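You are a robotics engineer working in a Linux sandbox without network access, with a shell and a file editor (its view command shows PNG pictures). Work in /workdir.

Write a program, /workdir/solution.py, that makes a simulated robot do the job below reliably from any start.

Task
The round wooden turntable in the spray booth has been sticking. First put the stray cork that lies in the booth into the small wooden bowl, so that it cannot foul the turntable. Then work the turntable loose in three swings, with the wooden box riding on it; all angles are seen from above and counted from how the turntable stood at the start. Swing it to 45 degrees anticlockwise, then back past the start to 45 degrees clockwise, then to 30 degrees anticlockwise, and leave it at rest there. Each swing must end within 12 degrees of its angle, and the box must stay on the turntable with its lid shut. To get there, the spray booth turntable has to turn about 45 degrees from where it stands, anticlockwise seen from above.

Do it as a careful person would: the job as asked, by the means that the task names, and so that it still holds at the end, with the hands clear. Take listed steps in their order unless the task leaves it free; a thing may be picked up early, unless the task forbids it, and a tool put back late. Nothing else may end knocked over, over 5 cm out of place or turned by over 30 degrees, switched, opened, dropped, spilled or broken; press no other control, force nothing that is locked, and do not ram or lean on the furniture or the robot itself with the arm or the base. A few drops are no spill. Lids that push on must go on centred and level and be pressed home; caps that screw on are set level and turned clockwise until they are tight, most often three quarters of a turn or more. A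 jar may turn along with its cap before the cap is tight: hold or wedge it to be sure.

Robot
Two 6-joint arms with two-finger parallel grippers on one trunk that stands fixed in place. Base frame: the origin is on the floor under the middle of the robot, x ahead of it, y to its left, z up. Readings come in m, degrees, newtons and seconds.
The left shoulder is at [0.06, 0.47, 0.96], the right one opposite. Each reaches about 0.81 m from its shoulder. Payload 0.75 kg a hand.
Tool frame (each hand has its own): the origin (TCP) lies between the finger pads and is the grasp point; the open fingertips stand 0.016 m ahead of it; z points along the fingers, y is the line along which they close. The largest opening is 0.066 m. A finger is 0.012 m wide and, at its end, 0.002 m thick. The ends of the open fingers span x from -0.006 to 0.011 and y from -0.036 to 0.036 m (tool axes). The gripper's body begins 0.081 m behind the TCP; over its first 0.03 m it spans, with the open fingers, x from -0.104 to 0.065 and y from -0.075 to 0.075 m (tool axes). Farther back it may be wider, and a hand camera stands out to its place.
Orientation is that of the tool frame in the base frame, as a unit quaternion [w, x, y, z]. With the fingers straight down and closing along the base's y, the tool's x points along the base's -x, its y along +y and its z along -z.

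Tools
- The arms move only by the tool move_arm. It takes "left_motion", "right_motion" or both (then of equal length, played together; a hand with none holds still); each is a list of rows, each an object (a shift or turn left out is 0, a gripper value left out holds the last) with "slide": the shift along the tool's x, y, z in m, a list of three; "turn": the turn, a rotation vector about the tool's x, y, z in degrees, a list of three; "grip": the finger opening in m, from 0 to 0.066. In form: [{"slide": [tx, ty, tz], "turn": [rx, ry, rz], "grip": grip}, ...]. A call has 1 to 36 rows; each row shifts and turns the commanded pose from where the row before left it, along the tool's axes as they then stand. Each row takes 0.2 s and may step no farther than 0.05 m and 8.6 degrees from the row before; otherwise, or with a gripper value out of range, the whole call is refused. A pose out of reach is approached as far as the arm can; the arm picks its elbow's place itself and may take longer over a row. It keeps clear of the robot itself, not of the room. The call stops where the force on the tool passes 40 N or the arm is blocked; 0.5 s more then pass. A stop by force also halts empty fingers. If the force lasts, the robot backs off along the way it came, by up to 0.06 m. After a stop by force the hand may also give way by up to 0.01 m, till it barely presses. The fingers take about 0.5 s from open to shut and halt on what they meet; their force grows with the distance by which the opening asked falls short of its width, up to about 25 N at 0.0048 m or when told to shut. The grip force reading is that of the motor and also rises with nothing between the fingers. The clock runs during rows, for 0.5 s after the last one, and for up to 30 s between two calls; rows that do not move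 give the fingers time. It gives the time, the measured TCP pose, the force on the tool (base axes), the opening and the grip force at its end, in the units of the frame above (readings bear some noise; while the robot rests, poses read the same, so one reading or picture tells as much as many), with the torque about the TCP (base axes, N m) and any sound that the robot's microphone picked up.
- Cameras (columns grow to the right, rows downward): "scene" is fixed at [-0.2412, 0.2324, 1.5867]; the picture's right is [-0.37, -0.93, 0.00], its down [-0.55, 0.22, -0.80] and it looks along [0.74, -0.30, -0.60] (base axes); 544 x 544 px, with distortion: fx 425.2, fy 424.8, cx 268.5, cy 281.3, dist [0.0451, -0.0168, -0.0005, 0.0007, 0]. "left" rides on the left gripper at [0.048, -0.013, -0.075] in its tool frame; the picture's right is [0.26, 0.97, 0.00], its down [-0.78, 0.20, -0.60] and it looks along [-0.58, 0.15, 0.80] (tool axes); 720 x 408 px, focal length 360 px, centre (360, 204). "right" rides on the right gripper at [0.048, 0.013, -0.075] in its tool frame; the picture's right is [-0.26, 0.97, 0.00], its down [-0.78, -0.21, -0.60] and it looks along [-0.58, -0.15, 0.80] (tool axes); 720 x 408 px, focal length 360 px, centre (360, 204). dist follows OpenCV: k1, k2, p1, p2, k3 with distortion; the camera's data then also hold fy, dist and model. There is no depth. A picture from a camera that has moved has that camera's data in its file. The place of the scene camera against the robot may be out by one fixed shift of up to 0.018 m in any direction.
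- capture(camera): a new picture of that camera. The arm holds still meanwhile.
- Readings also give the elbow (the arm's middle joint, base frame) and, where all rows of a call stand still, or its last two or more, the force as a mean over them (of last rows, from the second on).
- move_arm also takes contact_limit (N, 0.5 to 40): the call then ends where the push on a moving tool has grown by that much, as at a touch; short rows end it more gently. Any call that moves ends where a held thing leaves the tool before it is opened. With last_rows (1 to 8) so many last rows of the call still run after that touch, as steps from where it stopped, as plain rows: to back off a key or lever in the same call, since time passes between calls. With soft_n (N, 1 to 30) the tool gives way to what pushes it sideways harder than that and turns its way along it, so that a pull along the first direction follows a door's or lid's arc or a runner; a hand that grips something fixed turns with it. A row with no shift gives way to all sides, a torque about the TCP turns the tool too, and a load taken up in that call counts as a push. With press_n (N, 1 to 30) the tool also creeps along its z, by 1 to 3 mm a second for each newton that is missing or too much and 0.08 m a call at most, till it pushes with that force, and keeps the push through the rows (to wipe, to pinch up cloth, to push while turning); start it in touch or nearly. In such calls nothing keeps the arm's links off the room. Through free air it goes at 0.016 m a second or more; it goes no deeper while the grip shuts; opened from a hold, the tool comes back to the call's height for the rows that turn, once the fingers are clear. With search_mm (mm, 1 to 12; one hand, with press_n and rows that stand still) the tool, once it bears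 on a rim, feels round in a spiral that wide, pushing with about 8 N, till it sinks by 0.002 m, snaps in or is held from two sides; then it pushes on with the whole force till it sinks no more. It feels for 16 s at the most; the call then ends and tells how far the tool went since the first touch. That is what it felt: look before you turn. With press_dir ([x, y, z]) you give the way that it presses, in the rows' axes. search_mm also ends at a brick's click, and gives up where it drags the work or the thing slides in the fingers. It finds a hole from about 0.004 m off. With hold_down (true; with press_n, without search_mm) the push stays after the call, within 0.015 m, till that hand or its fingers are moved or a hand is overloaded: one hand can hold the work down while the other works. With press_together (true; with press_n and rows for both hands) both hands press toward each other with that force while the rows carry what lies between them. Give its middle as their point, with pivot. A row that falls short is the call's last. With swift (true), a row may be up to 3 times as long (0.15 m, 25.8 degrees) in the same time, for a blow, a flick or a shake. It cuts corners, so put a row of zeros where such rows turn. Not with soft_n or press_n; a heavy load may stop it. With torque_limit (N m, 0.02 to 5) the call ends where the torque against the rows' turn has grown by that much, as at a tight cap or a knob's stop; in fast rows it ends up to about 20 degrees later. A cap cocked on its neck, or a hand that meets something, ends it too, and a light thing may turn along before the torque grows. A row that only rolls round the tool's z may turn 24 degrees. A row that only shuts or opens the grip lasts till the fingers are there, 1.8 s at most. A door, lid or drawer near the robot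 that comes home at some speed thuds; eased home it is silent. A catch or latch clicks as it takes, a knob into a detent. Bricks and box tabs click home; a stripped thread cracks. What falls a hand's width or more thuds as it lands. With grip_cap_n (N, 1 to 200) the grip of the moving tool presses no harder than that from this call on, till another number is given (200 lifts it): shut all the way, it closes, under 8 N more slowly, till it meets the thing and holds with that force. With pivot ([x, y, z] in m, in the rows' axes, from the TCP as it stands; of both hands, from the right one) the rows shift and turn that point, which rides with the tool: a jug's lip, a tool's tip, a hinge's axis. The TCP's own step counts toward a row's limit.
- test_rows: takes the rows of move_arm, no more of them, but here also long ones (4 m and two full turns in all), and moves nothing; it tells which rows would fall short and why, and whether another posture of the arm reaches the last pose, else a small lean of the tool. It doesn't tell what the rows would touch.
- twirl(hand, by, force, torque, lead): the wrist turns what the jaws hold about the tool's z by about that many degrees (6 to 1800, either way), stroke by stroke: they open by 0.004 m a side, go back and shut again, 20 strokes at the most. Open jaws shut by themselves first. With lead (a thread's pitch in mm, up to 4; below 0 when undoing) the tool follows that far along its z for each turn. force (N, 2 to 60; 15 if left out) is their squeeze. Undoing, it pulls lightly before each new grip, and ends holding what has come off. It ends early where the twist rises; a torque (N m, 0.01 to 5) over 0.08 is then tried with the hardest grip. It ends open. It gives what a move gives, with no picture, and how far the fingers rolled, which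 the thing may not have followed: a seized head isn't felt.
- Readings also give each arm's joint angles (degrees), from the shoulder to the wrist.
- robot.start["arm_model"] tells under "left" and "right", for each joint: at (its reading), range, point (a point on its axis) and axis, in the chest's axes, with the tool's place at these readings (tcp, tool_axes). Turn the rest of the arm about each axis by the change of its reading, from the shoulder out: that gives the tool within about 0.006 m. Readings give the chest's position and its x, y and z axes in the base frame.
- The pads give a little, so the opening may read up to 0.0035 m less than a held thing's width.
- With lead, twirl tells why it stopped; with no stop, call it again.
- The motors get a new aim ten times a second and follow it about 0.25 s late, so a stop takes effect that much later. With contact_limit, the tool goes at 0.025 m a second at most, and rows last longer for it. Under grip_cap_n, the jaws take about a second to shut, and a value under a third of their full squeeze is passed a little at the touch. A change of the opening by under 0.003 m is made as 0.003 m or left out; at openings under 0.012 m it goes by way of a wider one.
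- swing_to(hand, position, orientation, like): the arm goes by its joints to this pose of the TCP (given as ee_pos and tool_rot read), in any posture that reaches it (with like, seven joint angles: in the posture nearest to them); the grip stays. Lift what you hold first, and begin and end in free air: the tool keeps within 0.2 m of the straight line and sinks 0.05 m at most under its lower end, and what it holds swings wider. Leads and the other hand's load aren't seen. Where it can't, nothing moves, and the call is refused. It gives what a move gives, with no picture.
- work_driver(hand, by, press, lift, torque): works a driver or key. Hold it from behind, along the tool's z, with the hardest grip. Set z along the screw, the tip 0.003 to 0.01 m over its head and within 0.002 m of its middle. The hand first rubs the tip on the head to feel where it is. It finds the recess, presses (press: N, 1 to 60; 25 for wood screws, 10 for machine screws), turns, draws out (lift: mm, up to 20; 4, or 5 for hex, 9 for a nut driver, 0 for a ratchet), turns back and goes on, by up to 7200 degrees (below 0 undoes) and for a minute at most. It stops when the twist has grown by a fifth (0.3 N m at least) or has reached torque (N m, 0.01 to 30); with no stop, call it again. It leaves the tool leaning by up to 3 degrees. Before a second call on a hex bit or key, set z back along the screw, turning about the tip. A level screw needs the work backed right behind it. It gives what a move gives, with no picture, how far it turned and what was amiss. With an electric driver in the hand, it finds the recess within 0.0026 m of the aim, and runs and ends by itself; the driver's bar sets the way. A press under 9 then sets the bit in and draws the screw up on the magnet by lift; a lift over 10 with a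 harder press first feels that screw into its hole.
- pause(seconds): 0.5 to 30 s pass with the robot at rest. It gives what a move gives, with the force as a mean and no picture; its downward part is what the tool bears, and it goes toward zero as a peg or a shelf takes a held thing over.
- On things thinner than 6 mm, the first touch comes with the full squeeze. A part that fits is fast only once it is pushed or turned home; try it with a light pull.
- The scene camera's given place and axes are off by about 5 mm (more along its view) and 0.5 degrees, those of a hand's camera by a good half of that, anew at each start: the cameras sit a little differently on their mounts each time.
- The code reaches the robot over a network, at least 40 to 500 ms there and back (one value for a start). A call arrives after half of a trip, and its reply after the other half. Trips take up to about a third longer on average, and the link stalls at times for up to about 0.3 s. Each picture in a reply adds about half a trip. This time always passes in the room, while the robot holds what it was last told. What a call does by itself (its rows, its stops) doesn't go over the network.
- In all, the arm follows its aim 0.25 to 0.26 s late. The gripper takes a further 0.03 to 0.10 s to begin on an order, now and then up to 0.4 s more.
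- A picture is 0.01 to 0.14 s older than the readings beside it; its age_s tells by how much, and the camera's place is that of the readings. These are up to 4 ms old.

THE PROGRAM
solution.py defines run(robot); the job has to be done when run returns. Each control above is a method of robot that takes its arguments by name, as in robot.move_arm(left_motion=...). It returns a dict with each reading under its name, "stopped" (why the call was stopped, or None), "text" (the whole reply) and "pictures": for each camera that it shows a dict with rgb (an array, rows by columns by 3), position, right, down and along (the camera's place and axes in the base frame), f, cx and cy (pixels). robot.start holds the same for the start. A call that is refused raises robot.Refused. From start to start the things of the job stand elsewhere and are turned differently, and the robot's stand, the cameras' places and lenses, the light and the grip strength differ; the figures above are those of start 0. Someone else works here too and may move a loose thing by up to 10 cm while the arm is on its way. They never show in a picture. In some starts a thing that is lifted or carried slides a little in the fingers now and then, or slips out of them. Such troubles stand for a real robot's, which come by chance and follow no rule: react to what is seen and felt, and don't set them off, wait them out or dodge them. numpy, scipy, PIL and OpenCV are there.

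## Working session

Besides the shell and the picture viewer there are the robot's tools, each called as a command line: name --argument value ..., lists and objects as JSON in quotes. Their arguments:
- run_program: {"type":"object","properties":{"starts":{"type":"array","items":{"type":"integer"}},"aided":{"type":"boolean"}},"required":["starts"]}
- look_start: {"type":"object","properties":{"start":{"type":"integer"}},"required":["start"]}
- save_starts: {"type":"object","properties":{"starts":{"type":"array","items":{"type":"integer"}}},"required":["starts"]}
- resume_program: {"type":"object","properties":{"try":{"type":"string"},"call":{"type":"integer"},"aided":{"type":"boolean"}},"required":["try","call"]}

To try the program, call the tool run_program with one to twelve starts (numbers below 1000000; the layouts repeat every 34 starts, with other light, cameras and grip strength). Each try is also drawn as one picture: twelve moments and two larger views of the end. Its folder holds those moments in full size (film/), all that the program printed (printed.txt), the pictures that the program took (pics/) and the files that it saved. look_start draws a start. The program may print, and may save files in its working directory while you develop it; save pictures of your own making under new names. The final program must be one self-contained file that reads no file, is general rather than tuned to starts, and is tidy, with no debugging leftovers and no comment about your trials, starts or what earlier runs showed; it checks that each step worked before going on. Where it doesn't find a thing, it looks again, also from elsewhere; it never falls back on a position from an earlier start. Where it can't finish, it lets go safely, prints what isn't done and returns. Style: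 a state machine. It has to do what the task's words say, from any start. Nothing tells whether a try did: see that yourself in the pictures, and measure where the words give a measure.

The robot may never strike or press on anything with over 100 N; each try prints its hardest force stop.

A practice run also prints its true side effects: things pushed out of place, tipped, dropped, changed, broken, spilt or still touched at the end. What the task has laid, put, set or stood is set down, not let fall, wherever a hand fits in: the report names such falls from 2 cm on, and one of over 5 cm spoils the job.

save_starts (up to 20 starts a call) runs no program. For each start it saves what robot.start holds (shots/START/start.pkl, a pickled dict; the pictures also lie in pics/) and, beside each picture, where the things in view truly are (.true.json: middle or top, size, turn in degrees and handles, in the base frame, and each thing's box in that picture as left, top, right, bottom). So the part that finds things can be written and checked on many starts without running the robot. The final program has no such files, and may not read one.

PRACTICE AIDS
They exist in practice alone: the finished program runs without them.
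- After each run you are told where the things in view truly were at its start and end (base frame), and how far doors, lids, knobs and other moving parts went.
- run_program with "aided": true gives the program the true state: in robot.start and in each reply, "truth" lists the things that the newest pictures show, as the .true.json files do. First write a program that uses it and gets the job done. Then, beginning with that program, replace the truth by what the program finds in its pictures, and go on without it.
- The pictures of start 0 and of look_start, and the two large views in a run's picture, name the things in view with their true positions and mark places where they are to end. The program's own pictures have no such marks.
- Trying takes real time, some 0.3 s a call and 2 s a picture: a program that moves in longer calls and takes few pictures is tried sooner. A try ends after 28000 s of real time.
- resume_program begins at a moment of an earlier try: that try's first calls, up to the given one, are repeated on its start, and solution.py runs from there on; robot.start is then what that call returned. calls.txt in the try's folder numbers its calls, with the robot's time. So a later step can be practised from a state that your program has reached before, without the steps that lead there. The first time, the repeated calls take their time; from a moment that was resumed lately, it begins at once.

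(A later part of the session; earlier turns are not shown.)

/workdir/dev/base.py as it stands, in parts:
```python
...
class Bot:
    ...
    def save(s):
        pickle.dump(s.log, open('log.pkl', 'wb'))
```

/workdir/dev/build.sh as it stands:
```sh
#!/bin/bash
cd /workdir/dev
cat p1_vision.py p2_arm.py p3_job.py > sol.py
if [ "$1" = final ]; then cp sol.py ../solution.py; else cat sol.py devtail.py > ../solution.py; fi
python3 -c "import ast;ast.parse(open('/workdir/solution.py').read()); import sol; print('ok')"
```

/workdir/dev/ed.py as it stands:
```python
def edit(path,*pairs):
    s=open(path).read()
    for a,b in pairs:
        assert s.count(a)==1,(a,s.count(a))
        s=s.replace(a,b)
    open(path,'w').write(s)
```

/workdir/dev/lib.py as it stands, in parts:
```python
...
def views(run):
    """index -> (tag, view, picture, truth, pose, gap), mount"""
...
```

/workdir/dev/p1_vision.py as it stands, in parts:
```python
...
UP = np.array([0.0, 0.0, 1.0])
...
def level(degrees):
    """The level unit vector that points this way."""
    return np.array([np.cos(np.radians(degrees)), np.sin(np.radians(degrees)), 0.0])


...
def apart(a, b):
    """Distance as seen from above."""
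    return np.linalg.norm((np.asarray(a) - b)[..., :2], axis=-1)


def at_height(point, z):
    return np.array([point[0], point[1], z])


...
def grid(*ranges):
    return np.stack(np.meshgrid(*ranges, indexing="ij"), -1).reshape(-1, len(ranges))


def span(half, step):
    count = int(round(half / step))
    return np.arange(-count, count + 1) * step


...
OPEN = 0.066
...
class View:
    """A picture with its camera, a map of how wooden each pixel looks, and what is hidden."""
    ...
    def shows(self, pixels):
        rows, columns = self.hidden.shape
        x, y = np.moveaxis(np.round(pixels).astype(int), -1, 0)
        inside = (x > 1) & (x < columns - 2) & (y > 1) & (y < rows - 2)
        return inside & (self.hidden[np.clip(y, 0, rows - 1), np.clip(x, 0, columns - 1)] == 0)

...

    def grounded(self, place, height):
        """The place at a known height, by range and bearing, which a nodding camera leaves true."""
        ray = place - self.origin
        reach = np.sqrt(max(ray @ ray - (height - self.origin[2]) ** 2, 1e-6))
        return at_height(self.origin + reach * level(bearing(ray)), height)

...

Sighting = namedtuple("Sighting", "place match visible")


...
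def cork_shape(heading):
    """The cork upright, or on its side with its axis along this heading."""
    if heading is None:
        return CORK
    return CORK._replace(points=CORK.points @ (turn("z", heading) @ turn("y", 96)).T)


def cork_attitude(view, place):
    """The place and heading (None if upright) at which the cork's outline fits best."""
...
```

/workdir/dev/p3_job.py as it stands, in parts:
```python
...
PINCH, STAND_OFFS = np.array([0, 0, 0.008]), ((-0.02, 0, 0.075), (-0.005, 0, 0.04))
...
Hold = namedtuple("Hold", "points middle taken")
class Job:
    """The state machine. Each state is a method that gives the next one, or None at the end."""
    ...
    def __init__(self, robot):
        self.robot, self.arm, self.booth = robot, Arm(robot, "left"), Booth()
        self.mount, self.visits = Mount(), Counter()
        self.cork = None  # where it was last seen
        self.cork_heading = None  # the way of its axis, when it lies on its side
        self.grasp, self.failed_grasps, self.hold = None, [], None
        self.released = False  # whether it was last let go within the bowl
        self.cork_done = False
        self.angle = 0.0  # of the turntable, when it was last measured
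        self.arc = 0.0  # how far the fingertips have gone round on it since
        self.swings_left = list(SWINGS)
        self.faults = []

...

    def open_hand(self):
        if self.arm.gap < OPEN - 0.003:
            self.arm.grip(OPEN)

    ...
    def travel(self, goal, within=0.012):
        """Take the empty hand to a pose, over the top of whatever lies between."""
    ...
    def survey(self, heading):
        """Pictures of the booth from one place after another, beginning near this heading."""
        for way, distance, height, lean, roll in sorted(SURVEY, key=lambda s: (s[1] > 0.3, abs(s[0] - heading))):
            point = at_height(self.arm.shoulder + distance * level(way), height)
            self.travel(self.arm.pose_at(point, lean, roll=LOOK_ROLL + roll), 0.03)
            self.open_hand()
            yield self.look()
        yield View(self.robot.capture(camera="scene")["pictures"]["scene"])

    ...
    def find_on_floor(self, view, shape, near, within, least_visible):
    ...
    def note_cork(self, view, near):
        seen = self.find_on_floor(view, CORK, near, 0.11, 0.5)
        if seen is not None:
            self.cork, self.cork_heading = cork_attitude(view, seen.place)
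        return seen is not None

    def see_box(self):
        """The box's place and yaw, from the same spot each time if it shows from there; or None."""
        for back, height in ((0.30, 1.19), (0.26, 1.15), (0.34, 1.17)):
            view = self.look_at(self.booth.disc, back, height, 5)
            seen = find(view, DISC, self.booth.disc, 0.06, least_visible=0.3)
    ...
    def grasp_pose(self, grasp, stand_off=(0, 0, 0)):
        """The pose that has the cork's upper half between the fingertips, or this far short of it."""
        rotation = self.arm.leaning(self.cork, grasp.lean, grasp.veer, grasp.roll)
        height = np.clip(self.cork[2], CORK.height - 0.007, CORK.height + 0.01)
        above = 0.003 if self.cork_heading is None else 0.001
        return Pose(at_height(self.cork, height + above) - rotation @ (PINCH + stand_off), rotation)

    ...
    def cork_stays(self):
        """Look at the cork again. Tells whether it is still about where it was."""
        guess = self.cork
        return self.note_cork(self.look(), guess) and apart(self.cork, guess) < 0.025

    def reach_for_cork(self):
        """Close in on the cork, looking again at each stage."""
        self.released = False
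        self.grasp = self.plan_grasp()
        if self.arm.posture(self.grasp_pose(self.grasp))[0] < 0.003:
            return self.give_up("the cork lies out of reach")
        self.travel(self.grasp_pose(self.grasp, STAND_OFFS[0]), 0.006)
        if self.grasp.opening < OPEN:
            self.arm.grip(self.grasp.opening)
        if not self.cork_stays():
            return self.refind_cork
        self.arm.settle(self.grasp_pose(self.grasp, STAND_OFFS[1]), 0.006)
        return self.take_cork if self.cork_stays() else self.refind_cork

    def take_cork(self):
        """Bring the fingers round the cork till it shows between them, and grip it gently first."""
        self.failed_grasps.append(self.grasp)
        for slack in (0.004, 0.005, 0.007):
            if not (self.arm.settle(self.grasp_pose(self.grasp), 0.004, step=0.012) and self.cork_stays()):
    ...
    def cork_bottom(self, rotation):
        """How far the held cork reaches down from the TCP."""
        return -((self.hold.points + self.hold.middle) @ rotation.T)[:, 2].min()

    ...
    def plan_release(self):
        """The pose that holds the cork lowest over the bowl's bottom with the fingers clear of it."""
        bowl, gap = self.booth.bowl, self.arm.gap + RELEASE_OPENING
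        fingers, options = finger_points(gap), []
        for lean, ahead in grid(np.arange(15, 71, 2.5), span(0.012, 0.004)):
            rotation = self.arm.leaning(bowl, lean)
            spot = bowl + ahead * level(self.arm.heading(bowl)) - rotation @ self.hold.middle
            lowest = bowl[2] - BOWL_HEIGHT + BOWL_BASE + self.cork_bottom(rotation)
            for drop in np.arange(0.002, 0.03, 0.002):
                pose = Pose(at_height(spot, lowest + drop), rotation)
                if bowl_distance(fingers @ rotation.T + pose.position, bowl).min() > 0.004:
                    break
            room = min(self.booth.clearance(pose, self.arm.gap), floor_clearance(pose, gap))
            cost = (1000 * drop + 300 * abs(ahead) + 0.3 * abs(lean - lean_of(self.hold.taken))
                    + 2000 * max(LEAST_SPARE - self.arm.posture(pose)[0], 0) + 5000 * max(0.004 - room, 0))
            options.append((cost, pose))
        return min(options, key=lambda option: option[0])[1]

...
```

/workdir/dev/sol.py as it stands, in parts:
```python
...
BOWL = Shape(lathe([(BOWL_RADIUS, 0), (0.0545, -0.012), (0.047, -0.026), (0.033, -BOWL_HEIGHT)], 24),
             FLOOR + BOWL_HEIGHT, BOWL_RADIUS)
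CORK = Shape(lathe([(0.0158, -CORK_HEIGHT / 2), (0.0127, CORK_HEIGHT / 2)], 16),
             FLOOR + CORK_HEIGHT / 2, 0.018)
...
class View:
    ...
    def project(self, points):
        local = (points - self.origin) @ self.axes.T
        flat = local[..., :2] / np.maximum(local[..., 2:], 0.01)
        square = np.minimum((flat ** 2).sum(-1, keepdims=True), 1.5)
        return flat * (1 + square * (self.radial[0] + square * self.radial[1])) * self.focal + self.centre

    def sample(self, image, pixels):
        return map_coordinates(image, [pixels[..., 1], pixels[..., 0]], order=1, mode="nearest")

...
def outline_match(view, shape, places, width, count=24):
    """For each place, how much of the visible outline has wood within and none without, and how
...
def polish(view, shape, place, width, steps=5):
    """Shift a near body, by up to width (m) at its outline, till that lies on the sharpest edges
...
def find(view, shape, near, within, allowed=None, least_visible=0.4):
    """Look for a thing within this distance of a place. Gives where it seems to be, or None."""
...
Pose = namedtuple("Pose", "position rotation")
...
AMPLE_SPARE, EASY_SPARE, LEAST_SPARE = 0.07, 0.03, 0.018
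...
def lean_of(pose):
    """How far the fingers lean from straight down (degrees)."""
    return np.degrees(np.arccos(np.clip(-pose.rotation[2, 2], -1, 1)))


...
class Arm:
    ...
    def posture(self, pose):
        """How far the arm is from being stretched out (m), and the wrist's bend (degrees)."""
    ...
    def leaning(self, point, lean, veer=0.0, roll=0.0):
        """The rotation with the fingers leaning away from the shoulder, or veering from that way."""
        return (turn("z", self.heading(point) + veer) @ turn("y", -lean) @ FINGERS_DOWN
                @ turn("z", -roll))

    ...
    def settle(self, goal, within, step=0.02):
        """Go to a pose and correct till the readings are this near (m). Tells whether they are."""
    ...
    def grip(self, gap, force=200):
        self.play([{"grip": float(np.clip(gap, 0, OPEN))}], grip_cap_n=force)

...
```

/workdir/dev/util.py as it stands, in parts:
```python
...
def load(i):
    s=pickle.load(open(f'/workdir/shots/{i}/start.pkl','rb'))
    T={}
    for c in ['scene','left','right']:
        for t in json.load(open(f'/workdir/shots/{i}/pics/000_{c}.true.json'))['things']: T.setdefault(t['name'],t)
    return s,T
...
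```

View /workdir/runs/015_start3411/film.png

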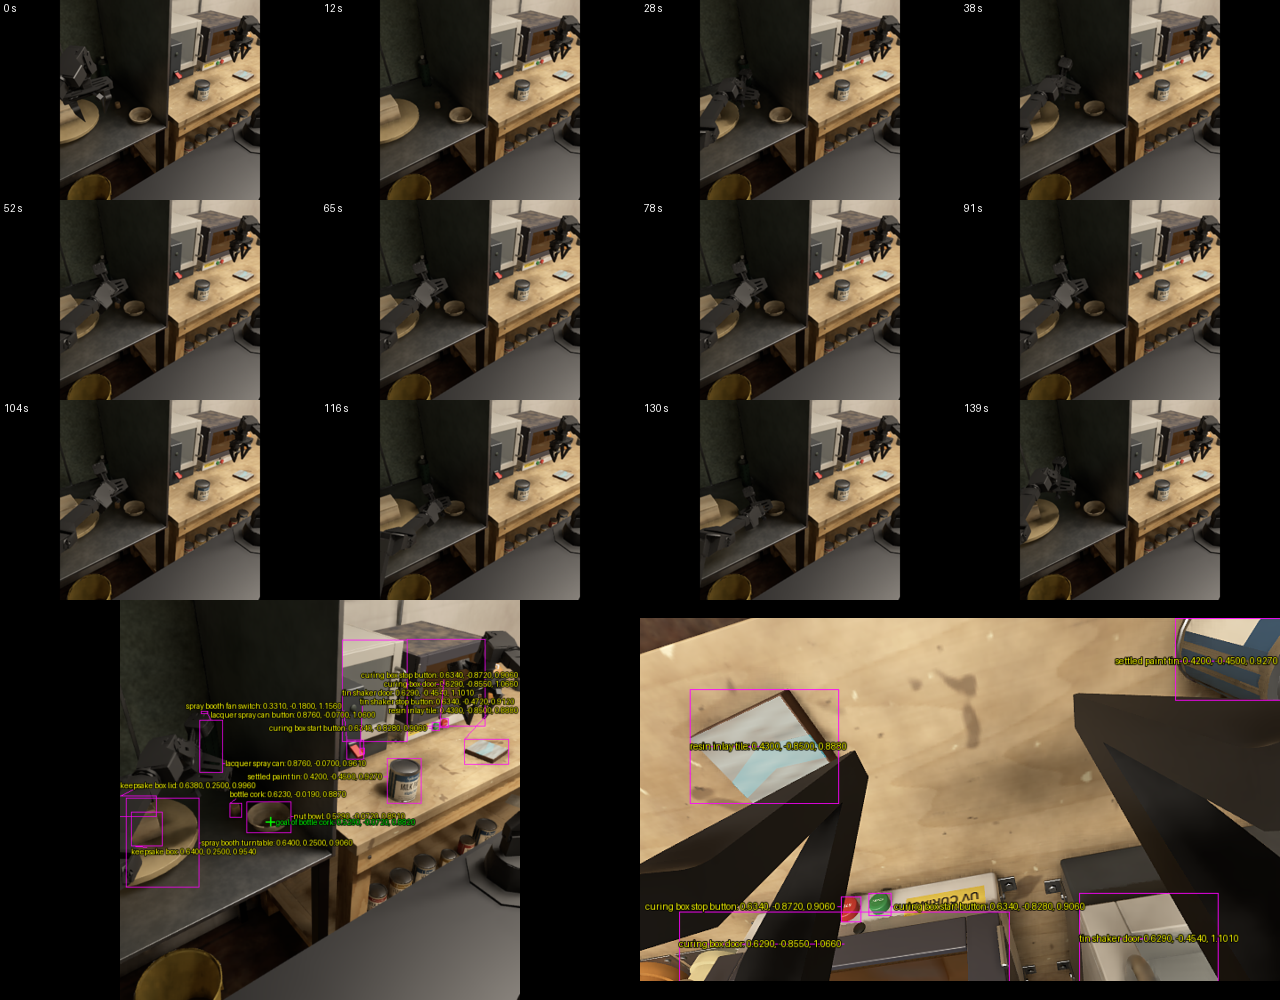

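```bash
cd /workdir/dev && cat v7.py lib.py && python3 v7.py 015_start3411 17 20 22 24 29 33
```

```text
import sys; from util import *; from sol import *
run=sys.argv[1]; L=pickle.load(open(f'/workdir/runs/{run}/log.pkl','rb'))
ims=[]
for k in sys.argv[2:]:
    p=list(L[int(k)][1]['pictures'].values())[0]
    im=(255*(p['rgb']/255.)**0.7).astype(np.uint8); cv2.putText(im,k,(5,20),0,0.7,(255,255,0),2); ims.append(im)
montage(ims,2 if len(ims)<=4 else 3,'/workdir/pics/a.png',1.0 if len(ims)<=4 else 0.8)
from util import *; from sol import *
np.set_printoptions(precision=1,suppress=True,linewidth=200,legacy='1.25')
def pose(last):
    w,x,y,z=last['left_tool_rot']; return Pose(np.array(last['left_ee_pos']),Rotation.from_quat([x,y,z,w]).as_matrix())
def views(run):
    """index -> (tag, view, picture, truth, pose, gap), mount"""
    L=pickle.load(open(f'/workdir/runs/{run}/log.pkl','rb')); T={}; out={}; last={}; m=Mount()
    for k,(t,r) in enumerate(L):
        last={**last,**r}
        for x in r.get('truth',[]): T[x['name']]=x
        if k and 'left' in r.get('pictures',{}):
            p=r['pictures']['left']; v=View(p); po=pose(last); gap=last['left_finger_gap']
            if m.pictures<4 and gap>OPEN-0.001: m.learn(v,po)
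            v.origin+=po.rotation@m.shift
            for c in finger_corners(gap): v.hide(c@po.rotation.T+po.position,10)
            out[k]=(t,v,p,dict(T),po,gap)
    return out,m
```

View /workdir/pics/a.png

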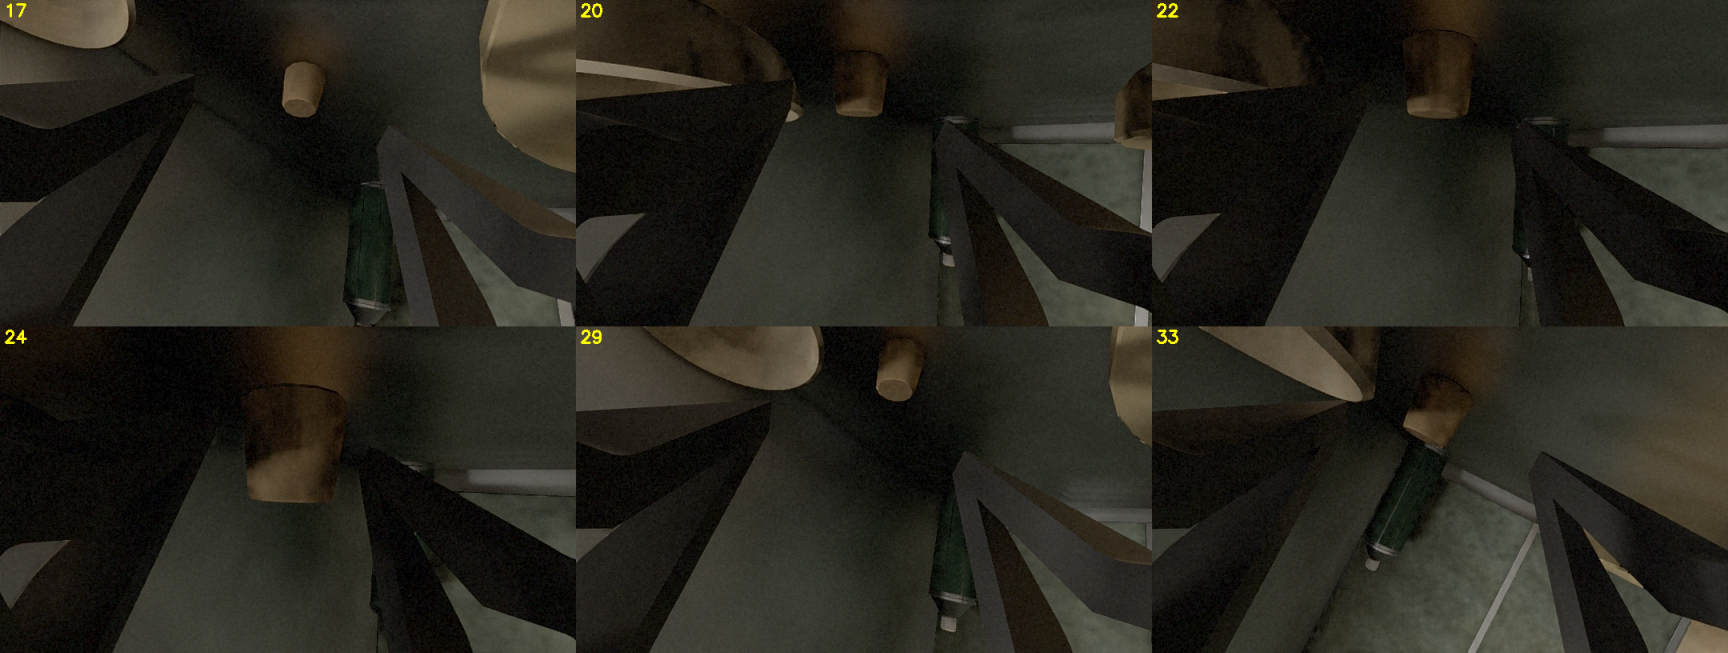

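```bash
cd /workdir/dev && python3 - <<'E'
from lib import *
L=pickle.load(open('/workdir/runs/015_start3411/log.pkl','rb'))
for k in (13,15,17,20,22,24):
    print(k,[(t['name'],t.get('centre')) for t in L[k][1]['truth'] if t['name'] in('nut bowl',)], L[k][1]['clock'])
V,m=views('015_start3411')
np.set_printoptions(precision=3)
for k in (17,20,22,24,29,33):
    t,v,p,T,po,gap=V[k]
    for lv in (0.2,):
        print(k, find(v,BOWL,np.array([0.5,-0.06,0.9]),0.13,least_visible=lv), T['nut bowl']['centre'])
E
cat /workdir/runs/015_start3411/calls.txt | sed -n 14,24p | cut -c1-150; ls /workdir/runs/015_start3411/film
```

```text
14 22.6 s move_arm
15 22.7 s capture
16 27.9 s move_arm
17 27.9 s capture
18 30.3 s move_arm
19 31.3 s move_arm
20 31.3 s capture
21 33.0 s move_arm
22 33.0 s capture
23 35.1 s move_arm
24 35.2 s capture
00_0s.png
01_12s.png
02_28s.png
03_38s.png
04_52s.png
05_65s.png
06_78s.png
07_91s.png
08_104s.png
09_116s.png
10_130s.png
11_139s.pngTraceback (most recent call last):
  File "<stdin>", line 4, in <module>
KeyError: 'clock'
```

```bash
cd /workdir/dev && python3 - <<'E'
from lib import *
L=pickle.load(open('/workdir/runs/015_start3411/log.pkl','rb'))
for k in (13,15,17,20,22,24):
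    print(k,[(t['name'],t.get('centre')) for t in L[k][1]['truth'] if t['name'] in('nut bowl',)])
V,m=views('015_start3411')
np.set_printoptions(precision=3)
for k in (17,20,22,24,29,33):
    t,v,p,T,po,gap=V[k]
    for lv in (0.2,):
        print(k, find(v,BOWL,np.array([0.5,-0.06,0.9]),0.13,least_visible=lv), T['nut bowl']['centre'])
from PIL import Image
ims=[np.array(Image.open(f'/workdir/runs/015_start3411/film/{n}').convert('RGB')) for n in ('01_12s.png','02_28s.png','03_38s.png')]
print(ims[0].shape)
h,w=ims[0].shape[:2]
ims=[cv2.resize((255*(i[int(.3*h):int(.75*h),:int(.65*w)]/255.)**0.6).astype(np.uint8),None,fx=1.5,fy=1.5) for i in ims]
Image.fromarray(np.hstack(ims)).save('/workdir/pics/a.png')
E
```

```text
13 [('nut bowl', [0.461, -0.068, 0.891])]
15 [('nut bowl', [0.461, -0.068, 0.891])]
17 [('nut bowl', [0.461, -0.068, 0.891])]
20 [('nut bowl', [0.537, -0.051, 0.891])]
22 [('nut bowl', [0.535, -0.06, 0.891])]
24 [('nut bowl', [0.53, -0.071, 0.891])]
17 None [0.461, -0.068, 0.891]
20 None [0.537, -0.051, 0.891]
22 None [0.535, -0.06, 0.891]
24 None [0.53, -0.071, 0.891]
29 Sighting(place=array([ 0.534, -0.077,  0.897]), match=0.9917511940002441, visible=0.3333333333333333) [0.529, -0.072, 0.891]
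33 Sighting(place=array([ 0.59 , -0.099,  0.898]), match=1.0, visible=0.3125) [0.529, -0.072, 0.891]
(400, 640, 3)
```

View /workdir/pics/a.png

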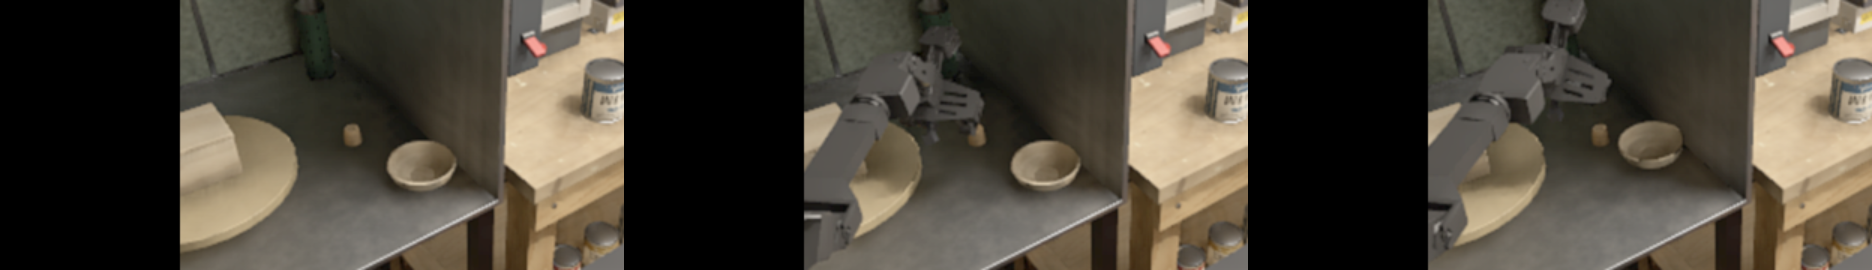

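```bash
cd /workdir/dev && cat > a1.py <<'E'
from lib import *
import glob,sys
from multiprocessing import Pool
def one(run):
    V,m=views(run); out=[]
    for k,(t,v,p,T,po,gap) in V.items():
        if 'cork_stays' not in t and 'see_cork' not in t: continue
        c=np.array(T['bottle cork']['centre']); d=np.array(T['spray booth turntable']['centre'])
        # best place by sharpness near the truth
        best=max((polish(v,CORK,c+np.array(o),0.008) for o in [(0,0,0),(.01,0,0),(-.01,0,0),(0,.01,0),(0,-.01,0)]),key=lambda r:r[1])
        fits,shown=outline_match(v,CORK,best[0][None],0.002,48)
        inner=v.sample(v.wood,v.project(best[0]+0.6*CORK.points)).mean()
        s=find(v,CORK,c,0.11,least_visible=0.5)
        out.append((run,k,round(lean_of(po)),round(np.linalg.norm(c-v.origin),3),round(best[1],2),round(fits[0],2),round(inner,2),None if s is None else round(s.match,2)))
    return out
if __name__=='__main__':
    runs=[r.split('/')[-1] for r in sorted(glob.glob('/workdir/runs/01[0-5]_start*'))]
    R=sum(Pool(8).map(one,runs),[])
    print(len(R))
    for r in R:
        if r[-1] is None or r[-1]<0.7: print(r)
    a=np.array([r[4:7] for r in R]); np.set_printoptions(precision=2); print(np.percentile(a,[0,2,10,50],axis=0))
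E
nproc; time python3 a1.py
```

```text
2
261
('013_start38', 43, 14, 0.237, 0.76, 0.68, 0.23, 0.69)
('014_start48', 25, 26, 0.092, 0.74, 0.52, 0.22, None)
('015_start3411', 20, 54, 0.164, 0.95, 0.67, 0.14, 0.62)
('015_start3411', 22, 54, 0.125, 0.92, 0.63, 0.14, 0.62)
('015_start3411', 24, 54, 0.084, 0.89, 0.6, 0.14, None)
('015_start3411', 33, 58, 0.158, 0.9, 0.7, 0.15, None)
('015_start3411', 41, 58, 0.156, 0.87, 0.68, 0.15, None)
('015_start3411', 49, 58, 0.155, 0.87, 0.68, 0.15, None)
('015_start3411', 57, 58, 0.159, 0.87, 0.66, 0.15, None)
('015_start3411', 65, 58, 0.156, 0.88, 0.6, 0.15, None)
('015_start3411', 73, 58, 0.155, 0.9, 0.71, 0.16, 0.6)
('015_start3411', 75, 58, 0.125, 0.82, 0.6, 0.13, None)
('015_start3411', 83, 58, 0.156, 0.87, 0.66, 0.14, 0.6)
[[0.74 0.52 0.13]
 [0.78 0.66 0.14]
 [0.87 0.84 0.19]
 [0.97 0.99 0.25]]
real	1m41.138s
user	2m51.991s
sys	0m14.138s
```

```bash
cd /workdir/dev && python3 - <<'E'
from ed import edit
edit('p1_vision.py',
('''Sighting = namedtuple("Sighting", "place match visible")
''','''def track(view, shape, near):
    """Find a near body again by its sharp edges, which shade and reflections leave; or None."""
    fits = [polish(view, shape, near + shift, 0.006) for shift in grid(span(0.011, 0.011), span(0.011, 0.011), [0.0])]
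    place, sharpness = max(fits, key=lambda fit: fit[1])
    within = view.project(place + 0.6 * shape.points)
    wooden = view.shows(within) & (view.sample(view.wood, within) > 0.06)
    return place if sharpness > 0.72 and wooden.mean() > 0.7 else None


Sighting = namedtuple("Sighting", "place match visible")
'''))
edit('p3_job.py',
('''        seen = self.find_on_floor(view, CORK, near, 0.11, 0.5)
        if seen is not None:
            self.cork, self.cork_heading = cork_attitude(view, seen.place)
        return seen is not None
''','''        seen = self.find_on_floor(view, CORK, near, 0.11, 0.5)
        if seen is not None:
            self.cork, self.cork_heading = cork_attitude(view, seen.place)
            return True
        place = track(view, cork_shape(self.cork_heading), near)
        if place is not None:
            self.cork = place
        return place is not None
'''))
E
./build.sh; cat > a2.py <<'E'
from lib import *
import glob,sys,time
from multiprocessing import Pool
def one(run):
    V,m=views(run); out=[]; rng=np.random.default_rng(0)
    for k,(t,v,p,T,po,gap) in V.items():
        if 'cork_stays' not in t: continue
        c=np.array(T['bottle cork']['centre'])
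        best=max((polish(v,CORK,c+np.array(o),0.008) for o in [(0,0,0),(.01,0,0),(-.01,0,0),(0,.01,0),(0,-.01,0)]),key=lambda r:r[1])[0]
        t0=time.process_time(); a=track(v,CORK,best+0.013*level(rng.uniform(0,360))+rng.normal(0,.003)*UP); t0=time.process_time()-t0
        b=track(v,CORK,best+0.05*level(rng.uniform(0,360)))
        out.append((run,k,None if a is None else round(1000*np.linalg.norm(a-best),1),None if b is None else round(1000*np.linalg.norm(b-best),1),round(t0,1)))
    return out
if __name__=='__main__':
    runs=['014_start48','015_start3411','015_start3402','015_start3419','015_start3406','015_start3417','012_start15']
    for r in sum(Pool(2).map(one,runs),[]): print(r)
E
time python3 a2.py
```

```text
ok
('014_start48', 21, 0.2, None, 1.2)
('014_start48', 23, 1.1, None, 1.3)
('014_start48', 25, 0.5, None, 1.3)
('014_start48', 31, 0.3, None, 1.3)
('014_start48', 33, 0.1, None, 1.4)
('014_start48', 35, 0.7, None, 1.4)
('015_start3411', 20, 1.2, None, 1.2)
('015_start3411', 22, 0.9, 77.3, 1.2)
('015_start3411', 24, 0.5, None, 1.3)
('015_start3411', 33, 0.2, 0.2, 1.3)
('015_start3411', 41, 1.1, None, 1.3)
('015_start3411', 49, 1.1, None, 1.4)
('015_start3411', 57, 0.6, 6.2, 1.3)
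('015_start3411', 65, 0.9, None, 1.4)
('015_start3411', 73, 1.0, 0.7, 1.1)
('015_start3411', 75, 1.3, None, 1.3)
('015_start3411', 83, 2.8, None, 1.2)
('015_start3402', 21, 0.6, None, 1.3)
('015_start3402', 24, 0.2, None, 1.4)
('015_start3402', 26, 0.7, None, 1.1)
('015_start3419', 23, 0.8, None, 1.3)
('015_start3419', 25, 1.2, None, 1.4)
('015_start3419', 27, 0.1, None, 1.0)
('015_start3406', 23, 0.3, None, 1.0)
('015_start3406', 26, 0.5, None, 1.2)
('015_start3406', 28, 0.5, None, 1.2)
('015_start3417', 19, 0.3, None, 1.1)
('015_start3417', 21, 0.6, None, 1.2)
('015_start3417', 23, 0.4, None, 1.2)
('012_start15', 19, 0.7, None, 1.2)
('012_start15', 21, 0.2, None, 1.1)
('012_start15', 23, 0.4, None, 1.1)
('012_start15', 45, 0.1, None, 1.2)
('012_start15', 47, 0.1, None, 1.2)
('012_start15', 52, 0.2, None, 1.2)
('012_start15', 54, 0.8, None, 1.1)
('012_start15', 59, 0.6, None, 1.2)
real	1m12.860s
user	1m54.907s
sys	0m8.103s
```

```bash
cd /workdir/dev && python3 - <<'E'
from ed import edit
edit('p1_vision.py',
('''    within = view.project(place + 0.6 * shape.points)
    wooden = view.shows(within) & (view.sample(view.wood, within) > 0.06)
    return place if sharpness > 0.72 and wooden.mean() > 0.7 else None
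''','''    (match,), (visible,) = outline_match(view, shape, place[None], 0.002, 48)
    return place if sharpness > 0.72 and match > 0.45 and visible > 0.5 else None
'''))
E
./build.sh; sed -i "s/runs=\[.*/runs=['014_start48','015_start3411']/" a2.py; python3 a2.py | tr '\n' ' '; cat > a3.py <<'E'
from lib import *
import glob,sys,time
from multiprocessing import Pool
def one(run):
    L=pickle.load(open(f'/workdir/runs/{run}/log.pkl','rb')); T={}
    for t,r in L[:14]:
        for x in r.get('truth',[]): T.setdefault(x['name'],x)
    v=View(L[0][1]['pictures']['scene']); b=np.array(T['nut bowl']['centre']); d=np.array(T['spray booth turntable']['centre'])
    t0=time.process_time()
    s=find(v,BOWL,b+(0.03,0.03,0),0.14,lambda p:(apart(p,d)>0.19)&(p[:,1]>d[1]-0.37),0.5)
    if s is None: return run,None
    ray=s.place-v.origin; pl=v.origin+ray*(BOWL.height-v.origin[2])/ray[2]
    return run,1000*(s.place-at_height(b,BOWL.height)),1000*(pl-b)[:2],round(s.match,2),round(s.visible,2),round(time.process_time()-t0,1)
if __name__=='__main__':
    runs=[r.split('/')[-1] for r in sorted(glob.glob('/workdir/runs/01[1345]_start*'))]
    for r in Pool(2).map(one,runs): print(*r)
E
python3 a3.py
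```

```text
ok
('014_start48', 21, 0.2, None, 1.0) ('014_start48', 23, 1.1, None, 0.7) ('014_start48', 25, 0.5, None, 1.2) ('014_start48', 31, 0.3, None, 1.0) ('014_start48', 33, 0.1, None, 1.1) ('014_start48', 35, 0.7, None, 1.2) ('015_start3411', 20, 1.2, None, 1.0) ('015_start3411', 22, 0.9, 77.3, 0.7) ('015_start3411', 24, 0.5, None, 1.1) ('015_start3411', 33, 0.2, 0.2, 1.0) ('015_start3411', 41, 1.1, None, 1.2) ('015_start3411', 49, 1.1, None, 1.1) ('015_start3411', 57, 0.6, 6.2, 1.4) ('015_start3411', 65, 0.9, None, 1.0) ('015_start3411', 73, 1.0, 0.7, 1.3) ('015_start3411', 75, 1.3, None, 1.2) ('015_start3411', 83, 2.8, None, 1.2) 011_start1 None
011_start15 [-7.2 10.2 26.1] [23.9 -6.9] 0.91 1.0 0.3
011_start16 [0.1 3.8 2.1] [1.1 3.4] 0.94 1.0 0.1
011_start17 [-7.2  5.2 21.7] [ 9.6 -2.2] 0.83 1.0 0.3
011_start18 [ 1.8 -8.7  8.4] [ 6.5 -9. ] 1.0 1.0 0.2
011_start20 [-20.4   0.   13.7] [-9.6 -4.6] 0.95 1.0 0.3
011_start21 [-10.1  -5.9   9.7] [-7.1 -5.7] 1.0 1.0 0.1
011_start22 [ 5.7 14.6 -4.7] [ 4.2 15.8] 0.98 1.0 0.2
011_start23 [-19.4  -7.1  12.6] [ -4.2 -14.8] 0.93 1.0 0.4
013_start36 None
013_start38 [-36.7  14.4  40.6] [ 17.1 -10. ] 0.86 1.0 0.4
013_start41 [-6.3  5.4  0.9] [-5.4  4.9] 0.85 1.0 0.4
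013_start49 [-6.7 12.6  2.6] [-5.2 11.9] 0.86 1.0 0.2
014_start34 [-1.3 -2.9  2.3] [ 1.2 -3.8] 0.95 1.0 0.3
014_start37 [ 5.2 -4.4  6.3] [ 7.1 -8.6] 0.99 1.0 0.3
014_start39 [-18.6  24.    5.8] [-13.7  21.9] 0.83 1.0 0.4
014_start40 [1.6 0.4 9.6] [5.7 0.7] 0.92 1.0 0.2
014_start42 [-10.6   8.6  30.2] [ 8.2 -3.3] 0.97 1.0 0.4
014_start48 [-11.9   5.7   7.8] [-7.2 -0.6] 0.98 1.0 0.3
015_start3401 None
015_start3402 [-19.1 -13.   -5.6] [-21.6  -8.7] 0.7 1.0 0.2
015_start3406 [-11.6  -8.   17.5] [ -4.6 -13.7] 0.93 1.0 0.3
015_start3409 [-5.5 16.8  2.6] [-3.5 15.2] 0.95 1.0 0.3
015_start3410 [-17.5  12.3  23.6] [0.8 0.2] 0.95 1.0 0.4
015_start3411 [6.6 0.  2.7] [ 9.5 -1.6] 0.87 1.0 0.4
015_start3412 [-17.2  -4.4   7.5] [-11.6  -8.3] 0.95 1.0 0.2
015_start3413 [ 5.2 -3.  21.7] [ 10.6 -12.2] 0.83 1.0 0.2
015_start3416 [-23.5  21.2  10.8] [-10.9  15.4] 0.9 1.0 0.2
015_start3417 [ 14.1 -14.  -15.5] [ 1.3 -6.3] 0.78 1.0 0.3
015_start3418 [-0.7  8.   8.2] [11.7  3.8] 0.92 1.0 0.3
015_start3419 [-0.2 16.1 18.8] [16.6  8. ] 0.86 1.0 0.3
```

```bash
cd /workdir/dev && python3 - <<'E'
from ed import edit
edit('p1_vision.py',
('''    def grounded(self, place, height):''','''    def on_level(self, place, height):
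        """Where the line of sight to a place meets a known height."""
        ray = place - self.origin
        return self.origin + ray * (height - self.origin[2]) / ray[2]

    def grounded(self, place, height):'''))
edit('p3_job.py',
('''        self.grasp, self.failed_grasps, self.hold = None, [], None
''','''        self.bowl_from_afar = None  # where the fixed camera last showed it
        self.grasp, self.failed_grasps, self.hold = None, [], None
'''),
('''    def open_hand(self):''','''    def look_from_afar(self):
        return View(self.robot.capture(camera="scene")["pictures"]["scene"])

    def open_hand(self):'''),
('''        yield View(self.robot.capture(camera="scene")["pictures"]["scene"])''','''        yield self.look_from_afar()'''),
('''    def reach_for_cork(self):
        """Close in on the cork, looking again at each stage."""''','''    def bowl_stays(self):
        """Tells whether the bowl is still about where it was, as far as the fixed camera shows it."""
        view = self.look_from_afar()
        seen = self.find_on_floor(view, BOWL, self.booth.bowl, 0.14, 0.5)
        if seen is None:
            return True
        known = [place for place in (self.booth.bowl, self.bowl_from_afar) if place is not None]
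        self.bowl_from_afar = view.on_level(seen.place, BOWL.height)
        return apart(known, self.bowl_from_afar).min() < 0.04

    def reach_for_cork(self):
        """Close in on the cork, looking again at it and at the bowl at each stage."""'''),
('''        self.travel(self.grasp_pose(self.grasp, STAND_OFFS[0]), 0.006)
        if self.grasp.opening < OPEN:
            self.arm.grip(self.grasp.opening)
        if not self.cork_stays():
            return self.refind_cork
        self.arm.settle(self.grasp_pose(self.grasp, STAND_OFFS[1]), 0.006)
        return self.take_cork if self.cork_stays() else self.refind_cork
''','''        self.travel(self.grasp_pose(self.grasp, STAND_OFFS[0]), 0.006)
        if self.grasp.opening < OPEN:
            self.arm.grip(self.grasp.opening)
        for stand_off in STAND_OFFS:
            if stand_off != STAND_OFFS[0]:
                self.arm.settle(self.grasp_pose(self.grasp, stand_off), 0.006)
            if not self.bowl_stays():
                return self.find_bowl
            if not self.cork_stays():
                return self.refind_cork
        return self.take_cork
'''))
E
cd /workdir; for s in 3401 3412; do echo == $s; grep -E -B7 -A3 "was stopped" runs/015_start$s/trace.txt | sed -E 's/look_at\///; s/look\/picture//; s/take_cork\/take_cork/take/; s/array//g' | cut -c1-150; done
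```

```text
== 3401
# note_cork (True, ([0.4914, 0.1558, 0.8897]), None, 'tool', ([ 0.0041, -0.0025,  0.0109]))
34 move take/grip [0.4943, 0.1556, 0.9016] F [0.8, -0.4, 3.1] 0.0288  t 59.9
35 move take/grip [0.4945, 0.1561, 0.9015] F [-11.5, 7.9, 0.0] 0.028  t 60.7
36 move carry_cork/carry_to/carry_to/settle [0.4933, 0.158, 0.9478] F [-1.7, 0.8, -8.9] 0.028  t 62.1
#   err [-1.2  1.9 -1.9] of 48 lean 26 spare 0.129
37 move carry_cork/carry_to/carry_to [0.5239, 0.0915, 0.9528] F [-2.4, 1.3, -0.6] 0.0 stopped in row 6 (left hand): the held thing left the tool; the 
#   err [-33.3  61.4   0.8] of 143 lean 38 spare 0.106
'carry_cork' was stopped: stopped in row 6 (left hand): the held thing left the tool; the commanded pose is now the measured one
The cork has left the fingers; looking for it.
38 move lost_cork/rise [0.5237, 0.0917, 1.0544] F [-2.4, 1.1, -10.4] 0.0  t 66.0
#   err [-0.2  0.2 -5.6] of 107 lean 39 spare 0.072
--
63 move set_down_cork/settle [0.6103, -0.0159, 0.9351] F [-27.1, 24.7, -3.1] 0.0288  t 98.2
#   err [ 1.4 -0.  -1. ] of 20 lean 50 spare 0.017
64 move set_down_cork/settle [0.6104, -0.0165, 0.9226] F [-1.9, 2.4, 2.6] 0.0288  t 99.6
#   err [ 1.5 -0.6  0.5] of 13 lean 50 spare 0.018
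65 move set_down_cork/let_go/grip [0.6101, -0.0165, 0.9204] F [10.2, -8.0, 6.2] 0.038  t 100.6
66 move set_down_cork/let_go [0.608, -0.0149, 0.9284] F [-26.7, 23.7, -1.6] 0.038 stopped in row 4 (left hand): the force on the tool passed its limit
#   err [ 12.9 -11.6 -37. ] of 49 lean 51 spare 0.021
'set_down_cork' was stopped: stopped in row 4 (left hand): the force on the tool passed its limit at 40 N (the readings are from after the stop); the 
67 move check_cork/see_bowl/travel/rise [0.608, -0.0147, 0.9413] F [-25.8, 24.1, -3.9] 0.038 stopped in row 5 (left hand): the force on the tool passe
#   err [  59.1  -52.1 -118.7] of 153 lean 52 spare 0.022
'check_cork' was stopped: stopped in row 5 (left hand): the force on the tool passed its limit at 40 N (the readings are from after the stop); the com
68 move check_cork/see_bowl/travel/rise [0.5487, 0.0348, 1.0485] F [18.2, -17.0, 2.6] 0.038  t 105.8
#   err [ -0.2  -2.8 -11.5] of 143 lean 51 spare 0.063
69 move check_cork/see_bowl/travel [0.5208, 0.0657, 1.0599] F [-23.2, 17.2, -12.2] 0.038  t 107.3
== 3412
36 move set_down_cork/settle [0.5757, -0.052, 0.9311] F [-25.9, 25.6, -1.7] 0.0248  t 53.9
#   err [ 0.4  0.8 -0.1] of 24 lean 50 spare 0.017
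37 move set_down_cork/settle [0.5762, -0.0529, 0.9194] F [6.4, -5.8, 5.5] 0.0248  t 55.1
#   err [ 0.9 -0.1  2.2] of 14 lean 50 spare 0.018
38 move set_down_cork/let_go/grip [0.5764, -0.0531, 0.9194] F [13.0, -13.9, 2.6] 0.034  t 56.5
39 move set_down_cork/let_go [0.5743, -0.0524, 0.9187] F [-20.8, 21.8, -2.2] 0.034 stopped in row 4 (left hand): the force on the tool passed its limi
#   err [ 12.  -13.5 -45.7] of 49 lean 51 spare 0.021
'set_down_cork' was stopped: stopped in row 4 (left hand): the force on the tool passed its limit at 40 N (the readings are from after the stop); the 
40 move check_cork/see_bowl/travel/rise [0.5195, 0.0039, 1.0529] F [18.9, -17.8, 3.0] 0.034  t 60.6
#   err [ 1.2 -0.5 -7.1] of 162 lean 50 spare 0.058
41 move check_cork/see_bowl/travel [0.4905, 0.0341, 1.0597] F [-20.3, 19.0, -10.6] 0.034  t 62.0
```

```bash
cd /workdir/dev && python3 - <<'E'
from ed import edit
edit('p3_job.py',
('''            cost = (1000 * drop + 300 * abs(ahead) + 0.3 * abs(lean - lean_of(self.hold.taken))
                    + 2000 * max(LEAST_SPARE - self.arm.posture(pose)[0], 0) + 5000 * max(0.004 - room, 0))
''','''            spare = self.arm.posture(pose)[0]
            cost = (1000 * drop + 2000 * max(drop - 0.012, 0) + 300 * abs(ahead)
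                    + 0.3 * abs(lean - lean_of(self.hold.taken)) + 5000 * max(0.004 - room, 0)
                    + 3000 * max(LEAST_SPARE - spare, 0) + 900 * max(EASY_SPARE - spare, 0))
'''))
E
./build.sh; cat > a4.py <<'E'
from lib import *
L=pickle.load(open('/workdir/runs/015_start3412/log.pkl','rb'))
class R: start=L[0][1]; Refused=Exception
j=Job(R()); j.arm.reading={**R.start,'left_finger_gap':0.0286}
j.booth.disc=np.array([0.74,0.25,0.918])
for tl in (26,45):
  rot=j.arm.leaning(np.array([.5,.1,.89]),tl)
  j.hold=Hold(CORK.points@rot,np.array([0.005,0,0.01]),Pose(np.zeros(3),rot))
  for d in (0.62,0.68,0.70,0.72,0.735,0.75,0.765,0.78,0.795):
    j.booth.bowl=at_height(j.arm.shoulder+d*level(-41),0.911)
    r=j.plan_release()
    print(tl,d,'lean',round(lean_of(r)),'spare',round(j.arm.posture(r)[0],3),'drop',round(r.position[2]-j.cork_bottom(r.rotation)-(0.911-0.03),3),'ahead',round(apart(r.position+r.rotation@j.hold.middle,j.arm.shoulder)-d,3))
E
python3 a4.py
```

```text
ok
26 0.62 lean 25 spare 0.054 drop 0.002 ahead 0.0
26 0.68 lean 35 spare 0.03 drop 0.002 ahead -0.0
26 0.7 lean 42 spare 0.035 drop 0.002 ahead 0.0
26 0.72 lean 48 spare 0.03 drop 0.004 ahead 0.0
26 0.735 lean 55 spare 0.035 drop 0.008 ahead 0.0
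26 0.75 lean 60 spare 0.031 drop 0.012 ahead -0.0
26 0.765 lean 63 spare 0.03 drop 0.014 ahead -0.008
26 0.78 lean 65 spare 0.024 drop 0.016 ahead -0.012
26 0.795 lean 70 spare 0.017 drop 0.02 ahead -0.012
45 0.62 lean 40 spare 0.106 drop 0.002 ahead 0.0
45 0.68 lean 40 spare 0.047 drop 0.002 ahead -0.0
45 0.7 lean 45 spare 0.032 drop 0.002 ahead 0.012
45 0.72 lean 48 spare 0.03 drop 0.008 ahead 0.0
45 0.735 lean 55 spare 0.031 drop 0.01 ahead 0.004
45 0.75 lean 60 spare 0.032 drop 0.014 ahead -0.0
45 0.765 lean 63 spare 0.03 drop 0.016 ahead -0.008
45 0.78 lean 68 spare 0.024 drop 0.018 ahead -0.008
45 0.795 lean 70 spare 0.017 drop 0.02 ahead -0.012
```

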